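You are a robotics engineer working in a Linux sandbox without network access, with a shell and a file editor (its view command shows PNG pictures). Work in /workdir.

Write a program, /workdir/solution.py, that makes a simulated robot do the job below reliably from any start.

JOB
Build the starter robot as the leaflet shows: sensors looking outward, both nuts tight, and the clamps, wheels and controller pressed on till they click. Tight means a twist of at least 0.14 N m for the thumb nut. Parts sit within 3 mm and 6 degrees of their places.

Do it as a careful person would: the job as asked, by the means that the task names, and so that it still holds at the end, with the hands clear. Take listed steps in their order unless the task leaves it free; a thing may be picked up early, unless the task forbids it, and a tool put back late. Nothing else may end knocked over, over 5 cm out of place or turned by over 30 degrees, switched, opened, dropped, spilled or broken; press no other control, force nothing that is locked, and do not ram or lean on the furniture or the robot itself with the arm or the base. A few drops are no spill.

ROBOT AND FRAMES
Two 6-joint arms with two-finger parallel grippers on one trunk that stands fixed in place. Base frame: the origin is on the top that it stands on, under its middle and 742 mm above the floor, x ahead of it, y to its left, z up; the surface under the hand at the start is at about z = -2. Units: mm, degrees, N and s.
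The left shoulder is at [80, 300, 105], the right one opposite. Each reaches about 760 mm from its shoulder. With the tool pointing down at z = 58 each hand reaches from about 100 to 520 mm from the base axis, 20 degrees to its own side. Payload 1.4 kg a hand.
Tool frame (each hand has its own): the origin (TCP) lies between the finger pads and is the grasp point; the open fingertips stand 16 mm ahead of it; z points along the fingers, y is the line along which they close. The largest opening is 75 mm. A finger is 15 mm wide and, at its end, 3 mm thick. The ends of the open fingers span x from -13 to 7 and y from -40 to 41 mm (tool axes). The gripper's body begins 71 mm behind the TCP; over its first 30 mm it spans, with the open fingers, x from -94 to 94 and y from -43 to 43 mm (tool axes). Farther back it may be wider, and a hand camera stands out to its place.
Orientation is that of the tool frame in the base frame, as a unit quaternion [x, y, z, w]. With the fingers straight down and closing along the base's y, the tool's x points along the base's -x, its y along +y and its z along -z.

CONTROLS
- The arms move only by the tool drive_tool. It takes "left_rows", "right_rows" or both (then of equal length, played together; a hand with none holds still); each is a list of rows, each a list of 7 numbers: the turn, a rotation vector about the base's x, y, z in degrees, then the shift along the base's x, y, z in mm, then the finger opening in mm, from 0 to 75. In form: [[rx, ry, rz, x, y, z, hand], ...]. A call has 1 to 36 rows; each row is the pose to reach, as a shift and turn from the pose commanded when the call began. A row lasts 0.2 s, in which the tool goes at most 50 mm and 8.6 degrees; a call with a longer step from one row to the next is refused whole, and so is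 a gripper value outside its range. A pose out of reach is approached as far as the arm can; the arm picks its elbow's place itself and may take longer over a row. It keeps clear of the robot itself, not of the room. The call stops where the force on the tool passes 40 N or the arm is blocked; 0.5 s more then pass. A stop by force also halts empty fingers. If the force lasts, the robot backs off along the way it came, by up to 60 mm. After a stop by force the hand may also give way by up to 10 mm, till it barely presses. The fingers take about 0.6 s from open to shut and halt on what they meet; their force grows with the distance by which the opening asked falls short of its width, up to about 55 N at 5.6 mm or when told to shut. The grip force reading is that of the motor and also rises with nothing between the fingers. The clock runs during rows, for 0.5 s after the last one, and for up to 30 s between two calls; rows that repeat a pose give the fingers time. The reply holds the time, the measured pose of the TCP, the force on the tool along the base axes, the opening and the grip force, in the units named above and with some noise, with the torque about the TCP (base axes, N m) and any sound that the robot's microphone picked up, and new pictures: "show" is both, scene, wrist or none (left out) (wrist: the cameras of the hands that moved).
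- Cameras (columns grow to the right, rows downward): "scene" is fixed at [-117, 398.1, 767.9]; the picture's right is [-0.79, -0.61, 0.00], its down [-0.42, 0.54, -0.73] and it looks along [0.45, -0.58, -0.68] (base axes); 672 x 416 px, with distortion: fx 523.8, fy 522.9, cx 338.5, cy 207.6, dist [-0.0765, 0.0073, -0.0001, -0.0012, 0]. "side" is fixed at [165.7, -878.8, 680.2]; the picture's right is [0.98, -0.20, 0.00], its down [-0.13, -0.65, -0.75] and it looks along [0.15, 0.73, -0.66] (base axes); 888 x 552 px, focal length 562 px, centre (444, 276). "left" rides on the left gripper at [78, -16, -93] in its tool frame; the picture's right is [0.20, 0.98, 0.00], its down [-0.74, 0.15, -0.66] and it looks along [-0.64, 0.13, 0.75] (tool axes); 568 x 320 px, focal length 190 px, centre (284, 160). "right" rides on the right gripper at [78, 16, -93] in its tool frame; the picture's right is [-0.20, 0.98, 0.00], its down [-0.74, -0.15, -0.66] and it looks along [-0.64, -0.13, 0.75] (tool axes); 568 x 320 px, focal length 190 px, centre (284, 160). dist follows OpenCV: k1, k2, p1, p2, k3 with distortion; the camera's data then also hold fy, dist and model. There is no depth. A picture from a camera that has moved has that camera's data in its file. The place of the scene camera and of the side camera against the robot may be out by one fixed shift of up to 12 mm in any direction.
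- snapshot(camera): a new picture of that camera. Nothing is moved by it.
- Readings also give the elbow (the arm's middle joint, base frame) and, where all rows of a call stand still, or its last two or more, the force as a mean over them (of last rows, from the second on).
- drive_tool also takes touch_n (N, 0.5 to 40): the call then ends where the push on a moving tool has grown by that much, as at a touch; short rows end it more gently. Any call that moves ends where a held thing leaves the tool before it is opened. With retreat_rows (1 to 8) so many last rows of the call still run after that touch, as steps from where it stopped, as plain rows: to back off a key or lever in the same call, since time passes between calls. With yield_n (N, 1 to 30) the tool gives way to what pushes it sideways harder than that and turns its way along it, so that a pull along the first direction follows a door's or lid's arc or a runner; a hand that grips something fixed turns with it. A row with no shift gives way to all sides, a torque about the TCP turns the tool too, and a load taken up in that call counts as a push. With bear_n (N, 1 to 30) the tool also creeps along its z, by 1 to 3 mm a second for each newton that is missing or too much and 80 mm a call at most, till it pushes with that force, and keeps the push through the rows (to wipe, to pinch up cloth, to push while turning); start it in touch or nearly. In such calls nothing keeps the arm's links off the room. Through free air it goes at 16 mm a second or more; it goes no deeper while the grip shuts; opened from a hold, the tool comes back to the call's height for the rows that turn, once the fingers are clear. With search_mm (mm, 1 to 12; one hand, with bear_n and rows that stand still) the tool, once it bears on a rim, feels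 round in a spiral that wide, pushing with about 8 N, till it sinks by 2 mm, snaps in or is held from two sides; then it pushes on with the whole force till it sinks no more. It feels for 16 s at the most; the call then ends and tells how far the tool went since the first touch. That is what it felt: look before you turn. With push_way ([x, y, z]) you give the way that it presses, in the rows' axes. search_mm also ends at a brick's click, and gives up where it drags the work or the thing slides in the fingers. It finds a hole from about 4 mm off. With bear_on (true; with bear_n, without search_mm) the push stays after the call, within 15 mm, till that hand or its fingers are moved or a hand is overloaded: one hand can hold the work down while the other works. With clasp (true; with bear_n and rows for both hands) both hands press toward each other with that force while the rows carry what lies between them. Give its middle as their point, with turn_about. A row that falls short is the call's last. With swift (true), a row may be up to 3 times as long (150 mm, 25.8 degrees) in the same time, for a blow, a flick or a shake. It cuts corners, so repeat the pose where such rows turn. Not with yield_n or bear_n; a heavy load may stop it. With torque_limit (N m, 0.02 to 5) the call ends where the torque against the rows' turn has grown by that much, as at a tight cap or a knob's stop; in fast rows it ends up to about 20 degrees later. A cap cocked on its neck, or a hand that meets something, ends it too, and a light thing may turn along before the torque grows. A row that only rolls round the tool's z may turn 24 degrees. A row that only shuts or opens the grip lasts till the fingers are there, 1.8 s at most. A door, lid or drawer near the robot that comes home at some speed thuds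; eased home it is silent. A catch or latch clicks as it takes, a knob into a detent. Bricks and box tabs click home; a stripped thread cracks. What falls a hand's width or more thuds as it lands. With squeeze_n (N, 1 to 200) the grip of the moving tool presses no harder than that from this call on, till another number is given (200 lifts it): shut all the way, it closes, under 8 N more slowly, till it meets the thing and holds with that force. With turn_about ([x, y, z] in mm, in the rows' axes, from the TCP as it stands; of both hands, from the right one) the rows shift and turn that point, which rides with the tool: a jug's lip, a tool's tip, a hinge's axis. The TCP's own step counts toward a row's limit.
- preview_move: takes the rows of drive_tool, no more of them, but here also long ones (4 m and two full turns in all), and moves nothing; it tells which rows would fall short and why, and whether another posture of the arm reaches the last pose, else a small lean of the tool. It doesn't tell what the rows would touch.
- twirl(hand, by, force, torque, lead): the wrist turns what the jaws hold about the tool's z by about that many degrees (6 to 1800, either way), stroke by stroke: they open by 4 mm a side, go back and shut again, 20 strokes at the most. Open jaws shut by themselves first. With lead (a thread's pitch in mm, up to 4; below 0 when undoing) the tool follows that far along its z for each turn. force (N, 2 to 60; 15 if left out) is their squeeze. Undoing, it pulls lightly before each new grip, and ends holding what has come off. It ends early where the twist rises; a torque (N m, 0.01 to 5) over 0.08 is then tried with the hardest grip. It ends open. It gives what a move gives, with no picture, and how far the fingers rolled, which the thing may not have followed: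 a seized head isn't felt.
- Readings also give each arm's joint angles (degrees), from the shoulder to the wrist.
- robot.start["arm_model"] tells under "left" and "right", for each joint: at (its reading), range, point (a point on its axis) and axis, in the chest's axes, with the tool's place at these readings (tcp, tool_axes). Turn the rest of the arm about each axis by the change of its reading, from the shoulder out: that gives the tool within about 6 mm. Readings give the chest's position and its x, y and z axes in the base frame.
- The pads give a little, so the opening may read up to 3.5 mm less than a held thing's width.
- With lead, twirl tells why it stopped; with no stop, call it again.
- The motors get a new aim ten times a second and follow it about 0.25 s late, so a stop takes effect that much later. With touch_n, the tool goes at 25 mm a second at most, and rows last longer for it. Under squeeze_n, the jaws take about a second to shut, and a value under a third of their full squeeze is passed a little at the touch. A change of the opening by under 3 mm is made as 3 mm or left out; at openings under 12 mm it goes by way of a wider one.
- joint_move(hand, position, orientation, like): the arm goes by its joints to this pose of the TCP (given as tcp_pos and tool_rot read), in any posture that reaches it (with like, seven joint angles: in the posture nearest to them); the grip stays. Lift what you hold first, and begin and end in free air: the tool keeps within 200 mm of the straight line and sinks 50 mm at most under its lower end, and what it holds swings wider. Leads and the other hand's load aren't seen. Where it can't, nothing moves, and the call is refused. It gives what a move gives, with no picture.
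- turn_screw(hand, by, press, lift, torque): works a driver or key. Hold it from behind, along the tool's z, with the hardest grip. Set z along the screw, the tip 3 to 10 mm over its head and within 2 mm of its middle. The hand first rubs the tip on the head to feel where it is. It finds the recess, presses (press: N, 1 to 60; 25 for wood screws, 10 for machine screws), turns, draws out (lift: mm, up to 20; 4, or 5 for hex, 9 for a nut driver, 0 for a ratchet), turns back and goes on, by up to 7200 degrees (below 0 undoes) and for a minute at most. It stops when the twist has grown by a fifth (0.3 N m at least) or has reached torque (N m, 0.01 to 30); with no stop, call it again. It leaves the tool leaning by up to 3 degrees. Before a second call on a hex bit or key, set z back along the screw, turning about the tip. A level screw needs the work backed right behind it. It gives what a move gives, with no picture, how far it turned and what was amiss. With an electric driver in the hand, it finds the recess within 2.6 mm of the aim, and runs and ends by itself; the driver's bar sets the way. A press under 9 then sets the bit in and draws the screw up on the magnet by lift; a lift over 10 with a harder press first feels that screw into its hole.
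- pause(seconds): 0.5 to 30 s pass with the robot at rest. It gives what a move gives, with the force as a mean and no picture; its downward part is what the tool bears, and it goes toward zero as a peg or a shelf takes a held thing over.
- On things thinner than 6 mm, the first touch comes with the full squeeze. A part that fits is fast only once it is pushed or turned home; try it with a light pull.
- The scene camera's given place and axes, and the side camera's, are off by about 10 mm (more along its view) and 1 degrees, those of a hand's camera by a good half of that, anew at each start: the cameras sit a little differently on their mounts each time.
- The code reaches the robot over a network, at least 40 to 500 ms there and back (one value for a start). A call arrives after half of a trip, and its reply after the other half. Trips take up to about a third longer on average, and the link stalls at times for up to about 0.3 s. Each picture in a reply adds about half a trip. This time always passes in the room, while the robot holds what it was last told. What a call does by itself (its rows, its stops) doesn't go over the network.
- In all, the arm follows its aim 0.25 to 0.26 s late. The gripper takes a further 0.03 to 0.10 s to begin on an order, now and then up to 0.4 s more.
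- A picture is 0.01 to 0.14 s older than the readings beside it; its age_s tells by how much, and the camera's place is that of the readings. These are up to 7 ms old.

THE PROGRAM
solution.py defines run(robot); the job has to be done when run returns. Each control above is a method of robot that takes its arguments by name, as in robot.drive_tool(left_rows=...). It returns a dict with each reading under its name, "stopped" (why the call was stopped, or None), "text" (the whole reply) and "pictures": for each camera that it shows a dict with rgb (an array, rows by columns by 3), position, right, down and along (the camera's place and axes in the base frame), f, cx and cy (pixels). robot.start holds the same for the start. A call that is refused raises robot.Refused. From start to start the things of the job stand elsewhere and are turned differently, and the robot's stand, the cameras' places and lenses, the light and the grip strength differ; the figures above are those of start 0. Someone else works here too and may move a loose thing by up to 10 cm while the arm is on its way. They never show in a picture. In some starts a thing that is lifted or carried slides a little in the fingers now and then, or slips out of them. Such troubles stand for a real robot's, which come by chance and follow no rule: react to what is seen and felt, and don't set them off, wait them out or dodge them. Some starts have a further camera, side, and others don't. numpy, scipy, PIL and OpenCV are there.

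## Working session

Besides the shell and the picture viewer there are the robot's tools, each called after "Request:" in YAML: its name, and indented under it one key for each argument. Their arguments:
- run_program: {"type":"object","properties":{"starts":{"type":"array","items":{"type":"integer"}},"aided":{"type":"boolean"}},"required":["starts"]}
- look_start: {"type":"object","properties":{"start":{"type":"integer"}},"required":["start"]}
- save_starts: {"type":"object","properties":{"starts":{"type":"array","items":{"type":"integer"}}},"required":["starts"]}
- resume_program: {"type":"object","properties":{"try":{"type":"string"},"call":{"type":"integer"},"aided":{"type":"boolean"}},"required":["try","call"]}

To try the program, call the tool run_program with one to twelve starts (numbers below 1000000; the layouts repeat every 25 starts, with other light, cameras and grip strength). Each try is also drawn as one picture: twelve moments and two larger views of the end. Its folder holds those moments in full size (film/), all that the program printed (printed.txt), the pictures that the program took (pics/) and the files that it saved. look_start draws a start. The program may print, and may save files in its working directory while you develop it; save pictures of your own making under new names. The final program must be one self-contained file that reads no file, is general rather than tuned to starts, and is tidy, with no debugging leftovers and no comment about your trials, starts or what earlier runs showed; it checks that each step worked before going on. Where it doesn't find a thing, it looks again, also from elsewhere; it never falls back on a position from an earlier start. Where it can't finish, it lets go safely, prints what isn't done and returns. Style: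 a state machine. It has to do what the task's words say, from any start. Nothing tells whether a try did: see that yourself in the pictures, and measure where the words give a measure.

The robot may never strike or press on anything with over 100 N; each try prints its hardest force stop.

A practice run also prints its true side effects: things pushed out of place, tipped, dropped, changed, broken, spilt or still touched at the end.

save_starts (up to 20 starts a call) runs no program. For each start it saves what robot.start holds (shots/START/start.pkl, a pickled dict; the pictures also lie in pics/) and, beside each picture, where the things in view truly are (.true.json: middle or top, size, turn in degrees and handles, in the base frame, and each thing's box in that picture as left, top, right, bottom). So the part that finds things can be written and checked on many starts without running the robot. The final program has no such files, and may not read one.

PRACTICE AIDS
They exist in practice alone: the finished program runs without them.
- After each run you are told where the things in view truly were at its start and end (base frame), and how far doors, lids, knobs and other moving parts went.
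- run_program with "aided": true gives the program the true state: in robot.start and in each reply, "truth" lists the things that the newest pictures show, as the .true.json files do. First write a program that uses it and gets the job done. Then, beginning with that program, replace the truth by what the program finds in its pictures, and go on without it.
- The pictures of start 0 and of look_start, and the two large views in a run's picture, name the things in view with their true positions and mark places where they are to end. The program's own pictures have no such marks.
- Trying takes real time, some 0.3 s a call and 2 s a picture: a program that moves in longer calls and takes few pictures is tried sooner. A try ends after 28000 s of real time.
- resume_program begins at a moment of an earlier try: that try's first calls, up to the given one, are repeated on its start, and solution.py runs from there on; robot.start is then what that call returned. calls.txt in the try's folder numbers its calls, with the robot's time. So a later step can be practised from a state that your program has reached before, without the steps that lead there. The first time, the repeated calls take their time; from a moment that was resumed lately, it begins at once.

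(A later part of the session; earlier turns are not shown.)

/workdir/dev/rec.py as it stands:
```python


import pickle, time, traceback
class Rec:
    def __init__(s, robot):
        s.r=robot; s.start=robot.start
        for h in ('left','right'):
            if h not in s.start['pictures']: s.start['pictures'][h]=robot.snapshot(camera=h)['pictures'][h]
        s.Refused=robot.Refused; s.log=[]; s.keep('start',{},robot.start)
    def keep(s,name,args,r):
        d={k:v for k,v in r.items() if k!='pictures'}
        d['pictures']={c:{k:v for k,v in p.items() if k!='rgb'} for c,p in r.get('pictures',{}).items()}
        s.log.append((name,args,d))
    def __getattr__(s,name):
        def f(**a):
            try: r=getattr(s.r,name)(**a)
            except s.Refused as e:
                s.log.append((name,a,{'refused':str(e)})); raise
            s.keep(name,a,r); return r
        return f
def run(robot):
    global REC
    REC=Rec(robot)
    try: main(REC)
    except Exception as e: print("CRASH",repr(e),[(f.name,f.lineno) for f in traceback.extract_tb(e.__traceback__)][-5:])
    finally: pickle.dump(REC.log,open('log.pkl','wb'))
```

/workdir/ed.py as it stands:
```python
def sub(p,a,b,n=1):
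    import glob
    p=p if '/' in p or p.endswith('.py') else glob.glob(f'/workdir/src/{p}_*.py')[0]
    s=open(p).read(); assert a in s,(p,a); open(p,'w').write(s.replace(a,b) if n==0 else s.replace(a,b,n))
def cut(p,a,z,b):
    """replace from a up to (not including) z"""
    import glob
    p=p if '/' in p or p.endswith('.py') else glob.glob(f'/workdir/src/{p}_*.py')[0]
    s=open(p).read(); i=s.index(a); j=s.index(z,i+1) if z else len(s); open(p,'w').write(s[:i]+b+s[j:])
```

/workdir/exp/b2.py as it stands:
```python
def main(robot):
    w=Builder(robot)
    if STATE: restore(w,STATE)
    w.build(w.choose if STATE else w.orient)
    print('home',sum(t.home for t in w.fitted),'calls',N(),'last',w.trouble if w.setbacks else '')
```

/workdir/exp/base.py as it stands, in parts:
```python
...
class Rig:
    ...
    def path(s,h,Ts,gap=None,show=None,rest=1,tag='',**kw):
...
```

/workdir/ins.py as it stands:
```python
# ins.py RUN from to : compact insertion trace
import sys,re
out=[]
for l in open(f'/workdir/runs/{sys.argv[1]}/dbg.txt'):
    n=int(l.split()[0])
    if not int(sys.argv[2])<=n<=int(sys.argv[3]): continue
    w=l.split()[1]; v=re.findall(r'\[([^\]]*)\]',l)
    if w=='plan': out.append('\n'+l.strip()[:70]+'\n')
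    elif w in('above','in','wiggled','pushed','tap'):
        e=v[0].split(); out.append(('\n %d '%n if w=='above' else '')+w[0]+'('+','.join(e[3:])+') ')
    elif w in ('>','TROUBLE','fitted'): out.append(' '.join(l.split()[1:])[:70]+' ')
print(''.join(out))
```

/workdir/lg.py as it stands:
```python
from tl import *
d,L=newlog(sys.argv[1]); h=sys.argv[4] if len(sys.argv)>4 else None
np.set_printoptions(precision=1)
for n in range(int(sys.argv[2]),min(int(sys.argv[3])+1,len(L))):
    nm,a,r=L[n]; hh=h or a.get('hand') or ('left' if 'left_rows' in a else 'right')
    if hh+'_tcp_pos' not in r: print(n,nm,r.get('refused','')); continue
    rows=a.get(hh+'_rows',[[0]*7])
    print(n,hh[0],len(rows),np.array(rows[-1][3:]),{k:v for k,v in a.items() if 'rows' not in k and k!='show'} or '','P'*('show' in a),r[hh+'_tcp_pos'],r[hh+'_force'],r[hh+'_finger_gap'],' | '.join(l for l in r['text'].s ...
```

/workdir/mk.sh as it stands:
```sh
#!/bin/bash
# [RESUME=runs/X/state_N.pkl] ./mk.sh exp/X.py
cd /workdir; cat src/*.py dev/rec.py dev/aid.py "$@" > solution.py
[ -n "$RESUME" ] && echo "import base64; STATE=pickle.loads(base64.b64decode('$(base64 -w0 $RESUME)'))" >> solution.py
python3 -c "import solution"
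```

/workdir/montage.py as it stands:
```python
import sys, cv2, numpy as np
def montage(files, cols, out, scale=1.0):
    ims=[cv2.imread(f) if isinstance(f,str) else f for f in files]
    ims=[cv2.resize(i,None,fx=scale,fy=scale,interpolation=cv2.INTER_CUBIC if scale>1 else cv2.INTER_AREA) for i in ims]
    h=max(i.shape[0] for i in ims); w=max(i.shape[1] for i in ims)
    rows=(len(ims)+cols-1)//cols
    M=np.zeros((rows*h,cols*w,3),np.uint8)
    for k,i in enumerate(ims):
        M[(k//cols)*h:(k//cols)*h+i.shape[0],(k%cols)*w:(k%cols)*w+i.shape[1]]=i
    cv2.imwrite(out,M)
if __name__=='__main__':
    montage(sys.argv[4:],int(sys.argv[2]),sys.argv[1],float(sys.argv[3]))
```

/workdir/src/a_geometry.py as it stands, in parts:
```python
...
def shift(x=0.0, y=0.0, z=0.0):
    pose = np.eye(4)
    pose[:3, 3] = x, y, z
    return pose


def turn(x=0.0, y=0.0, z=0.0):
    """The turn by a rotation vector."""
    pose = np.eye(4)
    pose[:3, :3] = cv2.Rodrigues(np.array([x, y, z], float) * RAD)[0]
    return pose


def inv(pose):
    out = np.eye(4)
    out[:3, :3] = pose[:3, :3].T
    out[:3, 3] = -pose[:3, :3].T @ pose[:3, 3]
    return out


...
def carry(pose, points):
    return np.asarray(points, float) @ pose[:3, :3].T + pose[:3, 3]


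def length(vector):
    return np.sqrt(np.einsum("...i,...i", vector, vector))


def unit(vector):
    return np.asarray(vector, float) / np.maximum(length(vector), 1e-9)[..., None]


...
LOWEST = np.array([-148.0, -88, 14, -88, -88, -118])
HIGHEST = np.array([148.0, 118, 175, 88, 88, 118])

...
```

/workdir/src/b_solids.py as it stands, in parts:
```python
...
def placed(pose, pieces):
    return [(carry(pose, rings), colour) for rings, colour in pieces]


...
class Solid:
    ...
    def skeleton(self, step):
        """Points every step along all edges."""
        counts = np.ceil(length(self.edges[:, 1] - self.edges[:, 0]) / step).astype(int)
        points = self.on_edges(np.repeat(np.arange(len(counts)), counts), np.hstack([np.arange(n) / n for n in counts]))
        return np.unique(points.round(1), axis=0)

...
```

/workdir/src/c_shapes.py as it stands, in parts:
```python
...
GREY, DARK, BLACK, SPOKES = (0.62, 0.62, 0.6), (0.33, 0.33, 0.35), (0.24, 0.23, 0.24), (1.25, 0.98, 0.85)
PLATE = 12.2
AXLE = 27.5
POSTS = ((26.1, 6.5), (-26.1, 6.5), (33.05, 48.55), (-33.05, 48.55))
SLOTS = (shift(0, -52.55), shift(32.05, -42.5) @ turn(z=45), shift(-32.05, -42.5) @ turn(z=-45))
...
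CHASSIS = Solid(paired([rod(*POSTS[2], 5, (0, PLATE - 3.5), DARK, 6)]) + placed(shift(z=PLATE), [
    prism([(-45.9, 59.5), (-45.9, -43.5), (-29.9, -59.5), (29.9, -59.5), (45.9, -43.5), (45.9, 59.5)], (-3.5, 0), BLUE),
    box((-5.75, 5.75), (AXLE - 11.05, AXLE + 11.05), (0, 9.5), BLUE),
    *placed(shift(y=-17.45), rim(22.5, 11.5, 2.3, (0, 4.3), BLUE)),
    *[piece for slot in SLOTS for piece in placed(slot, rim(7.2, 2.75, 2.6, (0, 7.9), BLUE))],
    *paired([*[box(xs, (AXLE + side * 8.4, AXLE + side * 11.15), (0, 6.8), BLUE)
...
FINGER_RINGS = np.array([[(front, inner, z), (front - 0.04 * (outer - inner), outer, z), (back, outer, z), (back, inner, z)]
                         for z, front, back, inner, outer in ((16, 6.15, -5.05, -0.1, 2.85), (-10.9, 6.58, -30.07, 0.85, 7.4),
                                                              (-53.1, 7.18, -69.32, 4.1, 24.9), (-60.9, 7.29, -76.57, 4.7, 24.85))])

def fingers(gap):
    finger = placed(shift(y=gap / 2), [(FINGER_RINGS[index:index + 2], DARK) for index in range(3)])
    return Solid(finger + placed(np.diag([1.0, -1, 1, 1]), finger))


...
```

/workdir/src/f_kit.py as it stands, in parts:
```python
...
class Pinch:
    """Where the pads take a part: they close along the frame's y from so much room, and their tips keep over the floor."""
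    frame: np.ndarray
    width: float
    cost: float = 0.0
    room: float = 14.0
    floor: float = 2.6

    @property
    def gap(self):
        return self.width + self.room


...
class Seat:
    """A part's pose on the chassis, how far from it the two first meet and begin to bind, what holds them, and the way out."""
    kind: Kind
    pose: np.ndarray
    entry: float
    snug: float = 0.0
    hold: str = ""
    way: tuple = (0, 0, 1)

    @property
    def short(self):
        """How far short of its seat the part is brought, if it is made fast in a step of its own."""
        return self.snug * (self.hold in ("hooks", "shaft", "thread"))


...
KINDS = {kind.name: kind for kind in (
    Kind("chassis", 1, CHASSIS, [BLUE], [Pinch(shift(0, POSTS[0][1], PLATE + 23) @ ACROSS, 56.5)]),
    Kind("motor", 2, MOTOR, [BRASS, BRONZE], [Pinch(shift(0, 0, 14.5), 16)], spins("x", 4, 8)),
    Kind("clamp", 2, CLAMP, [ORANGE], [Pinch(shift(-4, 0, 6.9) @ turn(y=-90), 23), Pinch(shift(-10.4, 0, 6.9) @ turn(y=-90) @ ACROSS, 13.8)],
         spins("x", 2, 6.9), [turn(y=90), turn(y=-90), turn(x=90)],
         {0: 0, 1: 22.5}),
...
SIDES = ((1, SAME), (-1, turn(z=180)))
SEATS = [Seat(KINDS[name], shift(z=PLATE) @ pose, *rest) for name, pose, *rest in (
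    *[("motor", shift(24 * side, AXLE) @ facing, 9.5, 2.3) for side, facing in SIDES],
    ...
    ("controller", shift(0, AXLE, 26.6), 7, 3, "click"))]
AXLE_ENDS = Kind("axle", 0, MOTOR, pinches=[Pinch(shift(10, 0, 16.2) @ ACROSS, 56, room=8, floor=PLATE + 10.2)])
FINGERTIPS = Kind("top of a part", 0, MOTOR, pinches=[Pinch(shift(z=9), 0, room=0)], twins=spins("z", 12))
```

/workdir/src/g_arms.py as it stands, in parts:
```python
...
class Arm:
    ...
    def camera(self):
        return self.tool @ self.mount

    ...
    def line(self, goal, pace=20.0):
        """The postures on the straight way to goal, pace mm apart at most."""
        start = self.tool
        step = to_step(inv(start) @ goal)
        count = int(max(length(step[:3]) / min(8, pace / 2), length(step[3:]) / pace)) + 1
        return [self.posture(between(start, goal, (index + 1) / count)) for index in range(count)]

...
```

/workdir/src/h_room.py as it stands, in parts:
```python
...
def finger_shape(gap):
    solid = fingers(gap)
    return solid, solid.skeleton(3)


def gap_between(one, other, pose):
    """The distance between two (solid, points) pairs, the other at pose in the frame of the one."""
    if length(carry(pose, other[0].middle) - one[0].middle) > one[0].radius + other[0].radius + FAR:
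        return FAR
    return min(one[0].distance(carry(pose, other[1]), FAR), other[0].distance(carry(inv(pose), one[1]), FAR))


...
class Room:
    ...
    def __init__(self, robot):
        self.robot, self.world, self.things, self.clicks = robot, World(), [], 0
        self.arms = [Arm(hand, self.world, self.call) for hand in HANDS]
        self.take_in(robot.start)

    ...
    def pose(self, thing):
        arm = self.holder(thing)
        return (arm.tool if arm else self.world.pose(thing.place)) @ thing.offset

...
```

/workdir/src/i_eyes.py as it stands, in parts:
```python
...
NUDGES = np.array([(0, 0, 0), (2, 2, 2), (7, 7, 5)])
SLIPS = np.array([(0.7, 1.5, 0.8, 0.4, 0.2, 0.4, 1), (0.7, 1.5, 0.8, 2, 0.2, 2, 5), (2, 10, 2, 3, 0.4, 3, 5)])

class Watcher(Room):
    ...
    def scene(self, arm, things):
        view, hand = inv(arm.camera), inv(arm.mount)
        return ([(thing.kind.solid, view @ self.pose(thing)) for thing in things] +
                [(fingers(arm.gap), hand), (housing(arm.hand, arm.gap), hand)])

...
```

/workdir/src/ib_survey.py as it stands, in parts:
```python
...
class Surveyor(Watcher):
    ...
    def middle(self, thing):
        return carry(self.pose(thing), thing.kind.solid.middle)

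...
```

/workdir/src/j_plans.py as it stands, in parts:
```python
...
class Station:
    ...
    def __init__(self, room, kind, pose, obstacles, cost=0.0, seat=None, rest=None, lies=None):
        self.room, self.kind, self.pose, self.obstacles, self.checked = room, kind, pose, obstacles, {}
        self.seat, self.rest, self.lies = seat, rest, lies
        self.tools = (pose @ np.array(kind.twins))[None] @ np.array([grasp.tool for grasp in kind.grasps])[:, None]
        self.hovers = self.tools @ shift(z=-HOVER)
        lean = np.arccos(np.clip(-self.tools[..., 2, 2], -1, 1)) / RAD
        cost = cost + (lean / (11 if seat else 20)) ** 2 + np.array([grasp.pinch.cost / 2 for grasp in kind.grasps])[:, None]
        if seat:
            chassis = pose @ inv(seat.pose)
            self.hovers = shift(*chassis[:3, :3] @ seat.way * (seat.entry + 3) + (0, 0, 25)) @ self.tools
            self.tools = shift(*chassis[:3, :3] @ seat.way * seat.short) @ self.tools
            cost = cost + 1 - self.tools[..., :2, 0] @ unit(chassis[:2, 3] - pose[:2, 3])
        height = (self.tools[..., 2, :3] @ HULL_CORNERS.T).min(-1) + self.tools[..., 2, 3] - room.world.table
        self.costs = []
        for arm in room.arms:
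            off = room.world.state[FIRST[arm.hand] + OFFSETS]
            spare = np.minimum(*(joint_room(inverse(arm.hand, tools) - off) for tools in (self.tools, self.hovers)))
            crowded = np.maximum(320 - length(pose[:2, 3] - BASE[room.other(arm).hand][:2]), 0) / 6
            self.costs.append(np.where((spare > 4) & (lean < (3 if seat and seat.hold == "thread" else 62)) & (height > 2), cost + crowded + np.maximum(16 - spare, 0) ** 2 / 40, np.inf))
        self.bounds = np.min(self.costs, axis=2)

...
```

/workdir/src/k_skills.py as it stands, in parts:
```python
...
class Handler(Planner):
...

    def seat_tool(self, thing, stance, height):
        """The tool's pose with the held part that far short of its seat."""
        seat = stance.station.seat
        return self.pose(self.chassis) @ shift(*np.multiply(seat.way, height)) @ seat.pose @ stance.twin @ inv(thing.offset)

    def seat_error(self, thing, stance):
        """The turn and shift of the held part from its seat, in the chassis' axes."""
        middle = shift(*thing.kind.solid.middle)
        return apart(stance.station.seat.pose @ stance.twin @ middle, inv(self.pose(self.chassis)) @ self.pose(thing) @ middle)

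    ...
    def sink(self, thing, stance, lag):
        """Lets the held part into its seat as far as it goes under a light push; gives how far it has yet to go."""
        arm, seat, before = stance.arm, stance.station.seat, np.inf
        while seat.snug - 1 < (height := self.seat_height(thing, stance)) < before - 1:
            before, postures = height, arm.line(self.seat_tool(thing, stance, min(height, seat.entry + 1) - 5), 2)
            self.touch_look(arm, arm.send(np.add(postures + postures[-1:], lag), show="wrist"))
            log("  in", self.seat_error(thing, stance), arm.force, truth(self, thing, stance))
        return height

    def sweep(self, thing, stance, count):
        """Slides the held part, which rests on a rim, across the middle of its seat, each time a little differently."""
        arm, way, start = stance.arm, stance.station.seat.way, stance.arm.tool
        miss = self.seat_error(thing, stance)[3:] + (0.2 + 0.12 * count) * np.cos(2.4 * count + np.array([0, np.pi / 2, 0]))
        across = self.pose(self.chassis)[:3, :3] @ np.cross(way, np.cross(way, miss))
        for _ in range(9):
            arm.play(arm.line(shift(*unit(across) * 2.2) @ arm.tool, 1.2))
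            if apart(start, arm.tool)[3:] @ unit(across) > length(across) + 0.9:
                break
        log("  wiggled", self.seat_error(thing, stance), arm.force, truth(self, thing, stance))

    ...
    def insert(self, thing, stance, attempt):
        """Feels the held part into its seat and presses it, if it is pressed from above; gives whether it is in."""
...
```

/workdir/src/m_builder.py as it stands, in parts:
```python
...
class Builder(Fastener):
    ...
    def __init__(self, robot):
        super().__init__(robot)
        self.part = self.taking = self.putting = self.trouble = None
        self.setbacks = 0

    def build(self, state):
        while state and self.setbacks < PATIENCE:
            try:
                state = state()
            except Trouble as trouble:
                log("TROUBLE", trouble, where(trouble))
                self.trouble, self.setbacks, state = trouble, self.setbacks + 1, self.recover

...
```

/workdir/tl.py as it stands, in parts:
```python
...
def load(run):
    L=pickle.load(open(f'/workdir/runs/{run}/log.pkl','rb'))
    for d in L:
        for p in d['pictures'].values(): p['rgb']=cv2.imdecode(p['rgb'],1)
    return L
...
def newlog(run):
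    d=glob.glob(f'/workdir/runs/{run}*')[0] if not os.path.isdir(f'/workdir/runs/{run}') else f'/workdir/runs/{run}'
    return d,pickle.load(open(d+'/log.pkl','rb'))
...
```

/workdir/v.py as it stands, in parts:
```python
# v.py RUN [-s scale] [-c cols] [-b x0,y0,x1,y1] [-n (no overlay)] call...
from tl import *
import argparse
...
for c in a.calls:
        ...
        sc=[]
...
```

```bash
cd /workdir && python3 ins.py 028_start11 0 250; python3 ins.py 028_start6 0 110;  python3 ins.py 028_start19 0 200; grep -m3 " in " runs/028_start6/dbg.txt; grep " in " runs/028_start19/dbg.txt | tail -3
```

```text
32 plan motor 2 left [239.5 161.3] [310.8  97.3] [0, 0]

 49 a(-0.1,0.1,11.3) i(-0.7,0.3,6.6) i(-0.3,0.,4.) i(-0.3,0.1,3.6) p(-0.1,-0.1,0.5) fitted motor True 0.0 0.54 T[286, 73, 16]-83/0 [-1 0 -1]/90 
57 plan motor 2 left [273.1 -64.3] [316.5  48.2] [-11, -11]

 75 a(0.3,-0.2,11.2) i(0.3,0.6,6.8) i(0.6,0.7,5.) i(0.6,0.1,3.4) i(0.6,-0.,2.8) p(0.4,-0.2,-0.2) fitted motor True -0.0 0.55 T[286, 73, 16]-82/0 [ 0 -1 0]/90 
84 plan clamp 43 left [185.3 139.9] [310. 400.] [0, 0]

101 plan clamp 28 left [311.  399.8] [153.1 125. ] [-45, 34]
TROUBLE the left arm has no free way [('deliver', 2017), ('set_down',  
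113 plan clamp 23 left [287.6 421.6] [255.1 195.1] [34]

121 plan clamp 5 left [260.1 200.4] [318.8  56.2] [-11, -11]

 139 a(-0.3,0.3,17.5) i(-0.2,1.3,15.1) i(0.3,1.3,13.6) i(0.3,0.8,11.7) i(1.8,0.2,8.5) i(1.9,0.2,6.9) i(1.9,0.2,6.9) w(-2.2,0.7,5.3) i(0.2,0.9,5.2) fitted clamp False 3.6 0.65 T[286, 74, 16]-82/0 [0 0 1]/0 > heard: snap fitted clamp True 0.8 0.64 T[286, 74, 16]-82/0 [0 0 0]/0 
165 plan clamp 45 right [467.2 -58.5] [ 285. -100.] [0, 0]

185 plan clamp 31 right [285.2 -99.1] [205.1 -79.9] [34, -45]
> right hand out of reach, approached as far as the arm can: row 4 (ro 
206 plan clamp 6 right [211.  -74.5] [314.1 104.2] [-11, -11]
> right hand out of reach, approached as far as the arm can: row 3 (ro TROUBLE the right arm did not arrive [('take', 2009), ('pick', 1743),  > right hand out of reach, approached as far as the arm can: row 1 (ro 
210 plan clamp 6 right [211.  -74.5] [314.1 104.2] [-11, -11]
> right hand out of reach, approached as far as the arm can: row 2 (ro TROUBLE the right arm did not arrive [('take', 2009), ('pick', 1743),  > right hand out of reach, approached as far as the arm can: row 1 (ro 
214 plan clamp 6 right [211.  -74.5] [314.1 104.2] [-11, -11]
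> right hand out of reach, approached as far as the arm can: row 2 (ro TROUBLE the right arm did not arrive [('take', 2009), ('pick', 1743),  > right hand out of reach, approached as far as the arm can: row 1 (ro 
218 plan clamp 6 right [211.  -74.5] [314.1 104.2] [-11, -11]
> right hand out of reach, approached as far as the arm can: row 2 (ro TROUBLE the right arm did not arrive [('take', 2009), ('pick', 1743),  

29 plan motor 2 right [236.1 -70.7] [ 322.8 -113.3] [0, 0]

 45 a(-0.5,-0.3,9.9) i(0.5,-0.,5.1) i(0.5,-0.9,4.) i(0.4,-0.9,4.) p(0.7,-1.1,4.) w(-1.1,2.7,3.7) i(-0.6,-1.,4.3) p(-0.2,-1.1,5.) w(-0.8,2.1,4.8) i(-0.4,-1.,4.2) p(-0.5,-0.9,4.4) w(1.2,0.5,4.8) i(0.5,-0.9,4.4) p(0.4,-0.9,4.1) 
 72 a(0.3,-0.6,11.7) i(0.1,-0.3,8.1) i(-0.2,-0.2,5.4) i(-0.7,-0.9,4.1) i(-0.9,-1.,4.2) p(-0.6,-1.1,4.5) w(0.3,1.,4.4) i(0.2,-1.,4.1) p(0.2,-1.,4.2) w(-1.2,1.4,4.4) i(-0.9,-1.2,4.3) p(-0.5,-1.2,4.5) w(3.3,2.2,4.8) i(-0.2,-1.1,4.7) p(-0.2,-1.1,4.4) 
 101 a(0.2,0.,12.4) i(0.1,-0.2,8.) i(-0.3,-1.2,5.6) i(-0.2,-1.2,4.2) i(-0.3,-1.3,4.1) p(-0.1,-1.3,4.2) w(1.,0.6,4.3) i(0.6,-0.9,4.3) 

19 plan motor 2 left [177.5  59.9] [287.3  48.8] [0, 0]

 38 a(-0.4,0.3,11.1) i(1.3,-1.1,6.8) i(0.5,-0.3,3.6) i(0.9,0.,2.5) i(1.1,-0.,2.7) p(1.3,-0.,-0.9) fitted motor True 0.8 0.61 T[309, 24, 17]2/0 [0 0 0]/90 
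47 plan motor 2 right [392.4 -97.6] [335.9  43.9] [-11, -11]

 63 a(-0.2,-0.6,14.4) i(0.8,0.2,8.1) i(1.5,0.8,6.6) i(0.6,0.5,3.4) i(0.8,0.4,1.7) i(1.,0.3,1.5) p(0.8,0.2,0.6) fitted motor True 1.2 0.56 T[309, 24, 17]2/0 [0 0 1]/89 
73 plan clamp 40 left [392.9 188.3] [185.   0.] [0, 0]

91 plan clamp 28 right [185.1  -0.9] [ 289.9 -129.9] [-45, 34]

111 plan clamp 5 right [ 284.5 -123.7] [328.6  41.3] [-11, -11]

 126 a(-0.2,-0.2,18.2) i(0.1,0.7,13.8) i(0.2,0.5,11.1) i(0.6,0.5,8.7) i(0.7,0.5,8.2) w(-1.7,-0.8,7.5) i(1.2,0.2,7.) w(-1.,1.,7.1) i(1.4,0.2,7.2) w(-1.,-0.1,7.7) i(1.,0.2,7.2) w(-3.1,2.2,7.5) i(-0.5,0.2,7.) w(2.8,-1.4,6.6) i(2.5,0.3,7.1) 
 156 a(-0.6,-0.,18.4) i(-0.4,0.4,13.2) i(-0.5,0.3,9.5) i(-0.4,0.3,7.1) i(-0.4,0.4,6.9) w(0.8,-0.9,7.1) i(-0.6,0.3,6.9) w(0.6,1.,7.2) i(-0.1,0.4,7.) w(1.4,-1.,6.8) i(-0.1,0.3,7.1) w(-2.4,-1.6,7.2) i(-0.4,0.4,7.) w(2.,1.9,7.) i(0.3,0.3,7.2) 
 187 a(-0.2,-0.1,17.5) i(-1.,-0.2,12.1) i(-1.2,-0.1,7.) i(-1.2,0.2,6.7) w(3.,-1.6,6.8) i(2.1,0.2,6.7) w(-2.1,-0.6,7.2) i(-0.6,0.4,6.8) 
46   in [ 0.1  0.  -0.1  0.5 -0.   5.1] [ 0.  -0.2 -0.1] T[356, -81, 23]-176/0 [1 1 5]/91
47   in [-0.2  0.2 -0.5  0.5 -0.9  4. ] [1.4 0.9 3.3] T[356, -82, 23]-176/0 [1 0 4]/91
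48   in [-0.1  0.1 -0.5  0.4 -0.9  4. ] [-1.  -1.1  1.9] T[356, -82, 23]-176/0 [1 0 4]/91
514   in [ 0.5 -0.5  0.7  2.2  0.8  7.1] [1.3 0.5 0.7] T[306, 7, 17]-4/0 [2 0 8]/1
520   in [ 0.3 -0.8  0.3 -0.5  1.   7. ] [-0.8 -1.2  0.7] T[305, 7, 17]-4/0 [0 0 8]/2
524 TROUBLE the clamp does not go in [('deliver', 2014), ('fit', 1887)]
```

```bash
cd /workdir && grep " in " runs/028_start6/dbg.txt | sed 's/\[ */[/g' | awk '{printf "%s %s %s | ", $6,$7,$8; n=split($0,a,"T"); split(a[2],b,"/0 "); printf "%s ;  ", b[2]}' | cut -c1-1500; echo; grep "out of reach" runs/028_start11/dbg.txt | head -3; python3 - <<'EOF'
from tl import *
d,L=newlog('028_start11')
for n in (203,204,205,206,207): print(L[n][2]['right_joint angles'],L[n][2]['right_tcp_pos'])
EOF
python3 v.py 028_start6 47 -s 4 -b 224,90,344,190; cp /tmp/m.png /tmp/m1.png; python3 v.py 028_start19 160 -s 4 -b 224,90,344,190;  python3 -c "
import cv2,numpy as np
a,b=cv2.imread('/tmp/m1.png'),cv2.imread('/tmp/m.png'); cv2.imwrite('/tmp/m.png',np.hstack([a[:,:480],b[:,:480]]))"
```

```text
0.5 -0. 5.1] | [1 1 5]/91 ;  0.5 -0.9 4. | [1 0 4]/91 ;  0.4 -0.9 4. | [1 0 4]/91 ;  -0.6 -1. 4.3] | [0 0 4]/91 ;  -0.4 -1. 4.2] | [0 0 4]/90 ;  0.5 -0.9 4.4] | [1 0 5]/90 ;  0.1 -0.3 8.1] | [1 1 8]/91 ;  -0.2 -0.2 5.4] | [0 1 5]/91 ;  -0.7 -0.9 4.1] | [0 0 4]/91 ;  -0.9 -1. 4.2] | [0 0 4]/91 ;  0.2 -1. 4.1] | [1 0 4]/90 ;  -0.9 -1.2 4.3] | [-1  0  4]/90 ;  -0.2 -1.1 4.7] | [0 0 5]/90 ;  0.1 -0.2 8. | [0 1 8]/91 ;  -0.3 -1.2 5.6] | [0 0 5]/91 ;  -0.2 -1.2 4.2] | [0 0 4]/91 ;  -0.3 -1.3 4.1] | [0 0 4]/91 ;  0.6 -0.9 4.3] | [1 1 4]/90 ;  -0.7 -1.2 4.5] | [0 1 4]/90 ;  -0.3 -1.3 4.4] | [0 1 5]/90 ;  not go in |  ;  -0. -0.1 7. | [0 2 7]/91 ;  -0.1 -1. 4.1] | [0 0 4]/91 ;  -0.1 -0.9 4.1] | [0 0 4]/91 ;  -0.3 -1.2 4.1] | [0 0 4]/91 ;  0.1 -1.1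 4.1] | [1 0 4]/91 ;  -0.2 -1.1 4.5] | [1 0 4]/91 ;  -0.3 -0.4 4.8] | [0 0 5]/90 ;  -0.7 -0.9 4.3] | [0 0 4]/91 ;  -0. -1.1 4. | [1 0 4]/90 ;  -0.5 -1.2 4.5] | [0 0 4]/90 ;  -0.6 -1.1 4.4] | [0 1 4]/90 ;  0.3 0.2 6.5] | [1 2 6]/91 ;  -0.7 -0.9 4.4] | [0 0 4]/91 ;  -0.8 -0.9 4.3] | [0 0 4]/90 ;  0.3 -1.1 4.2] | [1 1 4]/90 ;  -0.1 -1.2 4.6] | [0 0 4]/90 ;  0.1 -1.1 4.2] | [0 0 4]/91 ;  not go in |  ;  -0.2 -0.5 6.9] | [0 1 7]/91 ;  -0.5 -1. 4.6] | [0 0 4]/91 ;  -0.7 -1. 4.5] | [0 0 4]/91 ;  -0.1 -1.1 4.5] | [1 0 5]/90 ;  0.5 -0.8 4.5] | [1 0 5]/90 ;  -0. -0.7 4.5] | [0 0 5]/90 ;  -0. 0.5 7.1] | [0 1 7]/90 ;  -0.5 -0.9 4.6] | [0 0 4]/90 ;  -0.6 -0.9 4.4] | [0 0 4]/90 ;  -0.3 -1. 4.6] | [0 0 5]/90 ;  -0.8 -1.3 4.5] | [-1  0  5]/90 ;  -0.1 -1. 4.3

206    > right hand out of reach, approached as far as the arm can: row 4 (row 4: the arm would meet the robot's body; short by 3.0 mm and 0.0 degrees)
208    > right hand out of reach, approached as far as the arm can: row 3 (row 3: the arm would meet the robot's body; short by 2.0 mm and 4.0 degrees)
210    > right hand out of reach, approached as far as the arm can: row 1 (row 1: the arm would meet the robot's body; short by 7.0 mm and 0.0 degrees)
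[64.7, -25.3, 0.0, 159.1, 0.4, 102.8, 14.9] [197.3, -69.8, 20.3]
[64.7, -25.2, 0.0, 159.1, 0.3, 102.8, 14.9] [197.5, -69.7, 20.1]
[64.8, -25.4, 0.0, 159.4, 0.2, 102.9, 14.9] [196.8, -70.5, 19.2]
[66.9, -34.5, 0.0, 159.1, 9.8, 104.2, 16.3] [183.6, -84.1, 36.5]
[66.8, -34.5, 0.0, 159.1, 9.7, 104.2, 16.3] [183.8, -84.1, 36.4]/workdir/src/d_picture.py:87: RuntimeWarning: invalid value encountered in divide
  agreement = np.max([share * (change * unit(step)[:, None]).sum(2) / np.maximum(length(change), 0.4 * length(step)[:, None])
```

View /tmp/m.png

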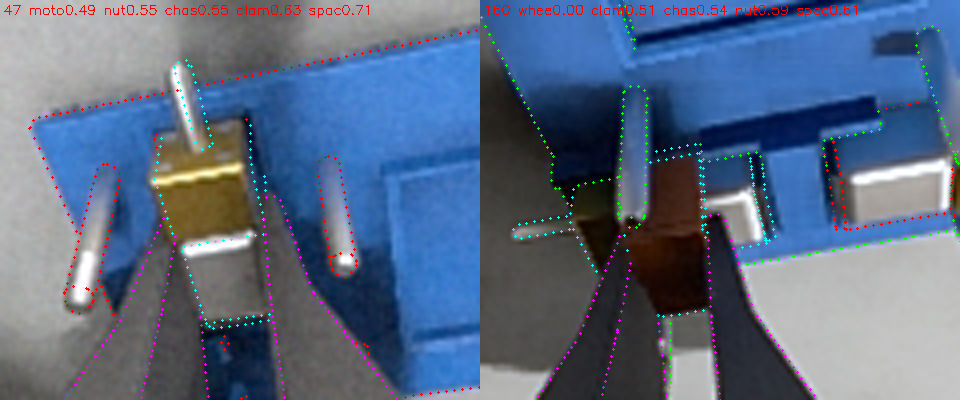

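```bash
cd /workdir && python3 lg.py 028_start6 48 66 | cut -c1-100; python3 lg.py 028_start11 52 54 | cut -c1-100; python3 - <<'EOF'
from tl import *
d,L=newlog('028_start19')
for n in (133,160,163):
  lk=L[n][2].get('notes',{}).get('look')
  if lk:
    h,gap,M,ths=lk; C=M@[P for k,P,s in ths if k=='chassis'][0]
    print(n,gap,gap_between((fingers(gap),fingers(gap).skeleton(.5)),(CHASSIS,CHASSIS.skeleton(.5)),C),gap_between(finger_shape(17),(CHASSIS,KINDS['chassis'].skeleton),C),carry(C,(33.05,48.55,PLATE+37.3)))
EOF
```

```text
48 r 4 [-0.2 -0.1 -0.8  0. ]  P [335.1, -102.9, 36.0] [-1.0, -1.1, 1.9] 15.3 
49 r 4 [ -3.9  -8.3 -26.1   0. ]   [335.2, -103.0, 33.9] [-1.3, -1.1, 12.8] 15.3 
50 r 4 [ 3.2  9.3 29.1  0. ]  P [335.0, -102.5, 36.2] [0.9, -0.8, 1.1] 15.3 
51 r 2 [ 1.3 -1.8 -0.1  0. ]   [335.4, -103.3, 36.1] [-1.1, 0.0, 0.4] 15.3 
52 r 2 [ 1.3 -1.8 -0.1  0. ]   [336.3, -104.5, 36.0] [-0.1, 0.3, -0.5] 15.3 
53 r 2 [ 1.3 -1.8 -0.1  0. ]   [337.2, -106.4, 35.7] [-3.3, -1.3, -0.3] 15.3 
54 r 4 [-3.5  4.9 -2.7  0. ]  P [336.4, -104.1, 35.7] [1.5, -1.2, 2.7] 15.3 
55 r 5 [ -3.3 -12.8 -35.4   0. ]   [337.1, -105.7, 33.3] [-0.5, 0.1, 18.1] 15.3 
56 r 5 [ 4.9 10.6 38.   0. ]  P [336.2, -105.1, 36.4] [0.8, 0.2, 0.4] 15.3 
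57 r 2 [-0.7 -2.4 -0.1  0. ]   [337.0, -105.8, 36.1] [0.8, 0.4, 2.1] 15.3 
58 r 2 [-0.7 -2.4 -0.1  0. ]   [337.0, -106.7, 36.1] [0.4, 1.5, 1.6] 15.3 
59 r 2 [-0.8 -2.4 -0.1  0. ]   [337.1, -108.5, 36.3] [1.7, 1.8, 2.1] 15.3 
60 r 4 [ 0.9  6.7 -1.8  0. ]  P [336.3, -106.6, 35.7] [-1.1, -1.1, 1.2] 15.3 
61 r 7 [ -4.9 -16.7 -47.4   0. ]   [336.5, -107.8, 32.3] [-2.1, 0.0, 24.8] 15.3 
62 r 7 [ 5.6 15.  48.6  0. ]  P [336.4, -107.5, 35.6] [-1.7, -1.2, 1.8] 15.3 
63 r 2 [-1.7 -1.9 -0.1  0. ]   [336.7, -108.0, 35.8] [0.5, 0.7, 1.6] 15.3 
64 r 2 [-1.7 -1.9 -0.1  0. ]   [335.7, -108.2, 36.2] [1.2, 1.3, 0.2] 15.3 
65 r 2 [-1.7 -1.9 -0.1  0. ]   [334.7, -109.1, 36.2] [1.4, 1.1, 2.5] 15.3 
66 r 4 [ 4.1  5.1 -1.1  0. ]  P [334.4, -108.3, 36.0] [-0.1, -1.6, 1.3] 15.3 
52 l 4 [ 0.2 -0.1 -2.6  0. ]  P [312.8, 105.4, 30.3] [-0.4, -0.2, 0.9] 15.2 
53 l 4 [ -3.9  -7.7 -25.9   0. ]   [312.2, 104.6, 26.5] [-0.7, 1.8, 15.6] 15.2 
54 l 4 [ 3.4  7.3 26.5  0. ]  P [312.7, 106.1, 27.3] [-1.5, 1.1, 0.0] 15.2 
160 13.3 2.391191264173038 2.3771937162648733 [-23.43  -9.5    1.56]
163 13.3 2.6175495079185698 2.6321441310573235 [-23.63  -9.78   1.72]
```

```bash
cd /workdir && python3 - <<'EOF'
import json,glob
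for s in (6,11,19,31,0,1):
    T=json.load(open(sorted(glob.glob(f'shots/{s}/pics/*scene.true.json'))[0])); T=T if isinstance(T,list) else T.get('things',T)
    print(s,{t['name'].split()[-1]:t['size'] for t in T if t['name'].split()[-1] in('motor','chassis','sensor','clamp')})
EOF
grep " in \|pushed" runs/027_start6/dbg.txt | tail -8 | cut -c1-120; grep " in \|pushed" runs/026_start6/dbg.txt | head -12 | cut -c1-120; for r in 022 023 024 025; do echo $r; grep -m1 -B4 "fitted" runs/${r}_start6/dbg.txt | cut -c1-120; done
```

```text
6 {'chassis': [92.0, 119.0, 49.0], 'motor': [16.0, 16.0, 51.0], 'sensor': [18.0, 14.0, 28.0], 'clamp': [14.0, 23.0, 19.0]}
11 {'chassis': [92.0, 119.0, 49.0], 'motor': [16.0, 16.0, 51.0], 'sensor': [18.0, 14.0, 28.0], 'clamp': [14.0, 23.0, 19.0]}
19 {'chassis': [92.0, 119.0, 49.0], 'motor': [16.0, 16.0, 51.0], 'sensor': [18.0, 14.0, 28.0], 'clamp': [14.0, 23.0, 19.0]}
31 {'chassis': [92.0, 119.0, 49.0], 'motor': [16.0, 16.0, 51.0], 'sensor': [18.0, 14.0, 28.0], 'clamp': [14.0, 23.0, 19.0]}
0 {'chassis': [92.0, 119.0, 49.0], 'motor': [16.0, 16.0, 51.0], 'sensor': [18.0, 14.0, 28.0], 'clamp': [14.0, 23.0, 19.0]}
1 {'chassis': [92.0, 119.0, 49.0], 'motor': [16.0, 16.0, 51.0], 'sensor': [18.0, 14.0, 28.0], 'clamp': [14.0, 23.0, 19.0]}
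319   in [ 0.3 -0.2 -0.1  2.1 -0.6  6.5] [-4.1 -2.3  0.6] T[404, -73, 23]-158/0 [0 0 3]/91
320   in [ 0.4 -0.3  0.   2.1 -0.6  6.4] [-0.2 -0.3  0.4] T[404, -73, 23]-158/0 [0 0 3]/91
324   in [-0.  -0.2 -0.3  2.1 -0.6  6.3] [1.4 0.5 2.7] T[406, -73, 23]-158/0 [0 0 3]/91
330   in [-0.1  0.  -0.1  2.2 -0.6  6. ] [1.5 1.2 3.5] T[410, -71, 23]-158/0 [0 0 2]/91
336   in [-0.1 -0.2 -0.4  2.1 -0.7  5.9] [ 0.7 -0.5  3.9] T[412, -73, 23]-157/0 [1 0 2]/91
341   in [-0.1  0.3  0.1  2.3 -0.6  5.9] [1.4 1.8 3.2] T[414, -70, 23]-157/0 [1 0 2]/92
349   in [-0.2 -0.1 -0.4  2.2 -0.7  5.9] [1.  1.  3.1] T[417, -71, 23]-157/0 [1 0 2]/91
357 TROUBLE the motor does not go in [('deliver', 1975), ('fit', 1848)]
33   in [ 0.2 -0.4 -0.   0.9  0.1  5.7] [ 0.4  0.7 -0.3] T[356, -81, 23]-176/0 [1 1 6]/90
34   in [-0.4  0.4 -0.  -0.1 -0.2  4.9] [0.6 0.  3. ] T[356, -81, 23]-176/0 [1 0 6]/91
37   in [-0.6  0.1 -0.1 -0.  -0.2  5.1] [-0.8 -0.7  3.1] T[356, -81, 23]-176/0 [1 0 6]/90
41   in [-0.5  0.5 -0.2  0.2 -0.2  5. ] [ 0.2 -1.5  4.5] T[356, -81, 23]-176/0 [1 1 5]/91
46   in [-0.5  0.  -0.2 -0.1 -0.5  5.1] [ 1.4 -0.3  4.1] T[357, -81, 23]-176/0 [1 0 6]/91
49   in [-0.4  0.3 -0.2 -0.1 -0.5  5. ] [ 1.  -0.5  3.1] T[357, -81, 23]-176/0 [1 0 5]/91
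55   in [-0.  -0.4  0.1  0.7  0.1  5.2] [-1.5 -0.9  1.6] T[356, -81, 23]-176/0 [1 1 6]/90
64   in [ 0.1  0.1 -0.1  0.3  0.3  6.3] [-0.5 -0.5 -0.3] T[356, -81, 23]-176/0 [1 1 7]/90
65   in [-0.1 -0.1 -0.1  0.8  0.3  4.9] [1.4 1.1 4.5] T[356, -81, 23]-176/0 [2 1 5]/91
66   in [-0.1 -0.  -0.1  0.7  0.4  4.9] [ 0.5 -1.1  3.5] T[356, -81, 23]-176/0 [2 1 5]/91
73   in [-0.4  0.8 -0.4 -0.4  0.2  4.9] [1.6 0.5 4.1] T[358, -80, 23]-176/0 [1 0 5]/91
78   in [ 0.   0.6 -0.2 -0.3  0.2  4.8] [ 0.8 -0.7  3.7] T[358, -80, 23]-176/0 [1 0 5]/91
022
023
66   pushed [-0.8 -2.5 -0.8  0.8  0.2  4.1] T[356, -81, 23]-176/0 [2 0 4]/87
67   push 44 [-0.2  1.6 30.8]
68   pushed [ 0.1 -2.7 -1.   0.5  0.3  3.5] T[356, -81, 23]-176/0 [2 0 4]/86
69  release 4.0 0.1
70  fitted False T[354, -83, 23]-179/0 [0 1 2]/84
024
025
```

```bash
cd /workdir && cat > /tmp/e.py <<'EOF'
import sys; sys.path.insert(0,'/workdir')
from ed import *
sub('d','0.4 * length(step)[:, None])','0.4 * length(step)[:, None] + 1e-6)')
sub('i','(0.7, 1.5, 0.8, 0.4, 0.2, 0.4, 1), (0.7, 1.5, 0.8, 2, 0.2, 2, 5), (2, 10, 2, 3, 0.4, 3, 5)','(0.7, 1.5, 0.8, 0.5, 0.6, 0.5, 1), (0.7, 1.5, 0.8, 2, 0.6, 2, 5), (2, 10, 2, 3, 0.6, 3, 5)')
sub('a','118, 175, 88','118, 158, 88')
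sub('c','''def fingers(gap):
    finger = placed(shift(y=gap / 2), [(FINGER_RINGS[index:index + 2], DARK) for index in range(3)])
''','''def fingers(gap, padding=0.0):
    """The two fingers, with their sloping backs padded by so much."""
    rings = FINGER_RINGS - padding * np.outer((0.2, 1, 1, 1), (0, 0, 1, 1))[..., None] * (1, 0, 0)
    finger = placed(shift(y=gap / 2), [(rings[index:index + 2], DARK) for index in range(3)])
''')
sub('h','solid = fingers(gap)\n','solid = fingers(gap, 8)\n')
cut('f','''    """A part's pose on the chassis, how far''','    @property\n    def short','''    """A part's pose on the chassis, and how far out of it, along way, it may land on rims and begins to bind."""
    kind: Kind
    pose: np.ndarray
    rims: tuple
    snug: float = 0.0
    hold: str = ""
    way: tuple = (0, 0, 1)
    wall: tuple = (0, 0, 0)

    @property
    def entry(self):
        return self.rims[0]

''')
cut('f','SEATS = [','AXLE_ENDS','''ON_PLATE = shift(z=PLATE)
SEATS = [
    *[Seat(KINDS["motor"], ON_PLATE @ shift(24 * side, AXLE) @ facing, (9.5, 6.8, 5), 2.8, wall=(-side, 0, 0)) for side, facing in SIDES],
    *[Seat(KINDS["clamp"], ON_PLATE @ shift(24 * side, AXLE, 9.6) @ turn(y=90) @ shift(z=-6.9), (16, 6.8), 4, "hooks") for side, _ in SIDES],
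    *[Seat(KINDS["wheel"], ON_PLATE @ shift(53 * side, AXLE, -16) @ facing, (10,), 3, "shaft", (side, 0, 0)) for side, facing in SIDES],
    Seat(KINDS["battery"], ON_PLATE @ shift(0, -17.5, 1.4), (3,)),
    *[Seat(KINDS["sensor"], ON_PLATE @ slot, (7.9,), 5) for slot in SLOTS],
    *[Seat(KINDS["spacer"], ON_PLATE @ shift(x, y), (37 if y > AXLE else 30.7,)) for x, y in POSTS],
    Seat(KINDS["deck"], ON_PLATE @ shift(0, AXLE, 12), (13, 7)),
    *[Seat(KINDS["nut"], ON_PLATE @ shift(x, y, 26), (11,), 10, "thread") for x, y in POSTS[2:]],
    Seat(KINDS["controller"], ON_PLATE @ shift(0, AXLE, 26.6), (7,), 3, "click")]
''')
cut('k','    def seat_tool','    def seat_error','''    def seat_tool(self, thing, stance, height, snuggle=-1.2):
        """The tool's pose with the held part that far short of its seat, and that far toward a wall that guides it in."""
        seat = stance.station.seat
        return self.pose(self.chassis) @ shift(*np.dot((height, snuggle), (seat.way, seat.wall))) @ seat.pose @ stance.twin @ inv(thing.offset)

''')
sub('k','''            before, postures = height, arm.line(self.seat_tool(thing, stance, min(height, seat.entry + 1) - 5), 2)
''','''            snuggle = -1.2 if height > seat.entry - 1.3 else 2.5 * (height > seat.snug + 0.5)
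            before, postures = height, arm.line(self.seat_tool(thing, stance, min(height, seat.entry + 1) - 5, snuggle), 2)
''')
cut('k','        arm, way, start = stance.arm, stance.station.seat.way','        for _ in range(9)','''        arm, seat, start, axes = stance.arm, stance.station.seat, stance.arm.tool, self.pose(self.chassis)[:3, :3]
        miss, ray = self.seat_error(thing, stance)[3:], unit(self.middle(thing) - arm.camera[:3, 3]) @ axes
        rise, slope = np.clip(min(np.subtract(seat.rims, miss @ seat.way), key=abs), -1.5, 1.5), ray @ seat.way
        miss += ray * rise * slope / (slope ** 2 + 0.1) + (0.1 + 0.12 * count) * np.cos(2.4 * count + np.array([0, np.pi / 2, 0]))
        across = axes @ (np.cross(seat.way, np.cross(seat.way, miss)) + np.sign(seat.entry - 1.3 - miss @ seat.way) * np.multiply(seat.wall, 1.5))
''')
sub('j','''        if seat:
            chassis''','''        cost = cost + room.dice.uniform(0, 4 * room.setbacks, cost.shape)
        if seat:
            chassis''')
sub('h','''        self.arms = [Arm''','''        self.setbacks, self.dice = 0, np.random.default_rng(0)
        self.arms = [Arm''')
sub('m','''        self.setbacks = 0

    def build''','''
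    def build''')
EOF
python3 /tmp/e.py; cat > exp/b3.py <<'EOF'
SEATS[:]=[s for s in SEATS if s.kind.name not in ('motor','clamp','wheel')]
EOF
./mk.sh exp/b3.py exp/b2.py
```

```text
(no output)
```

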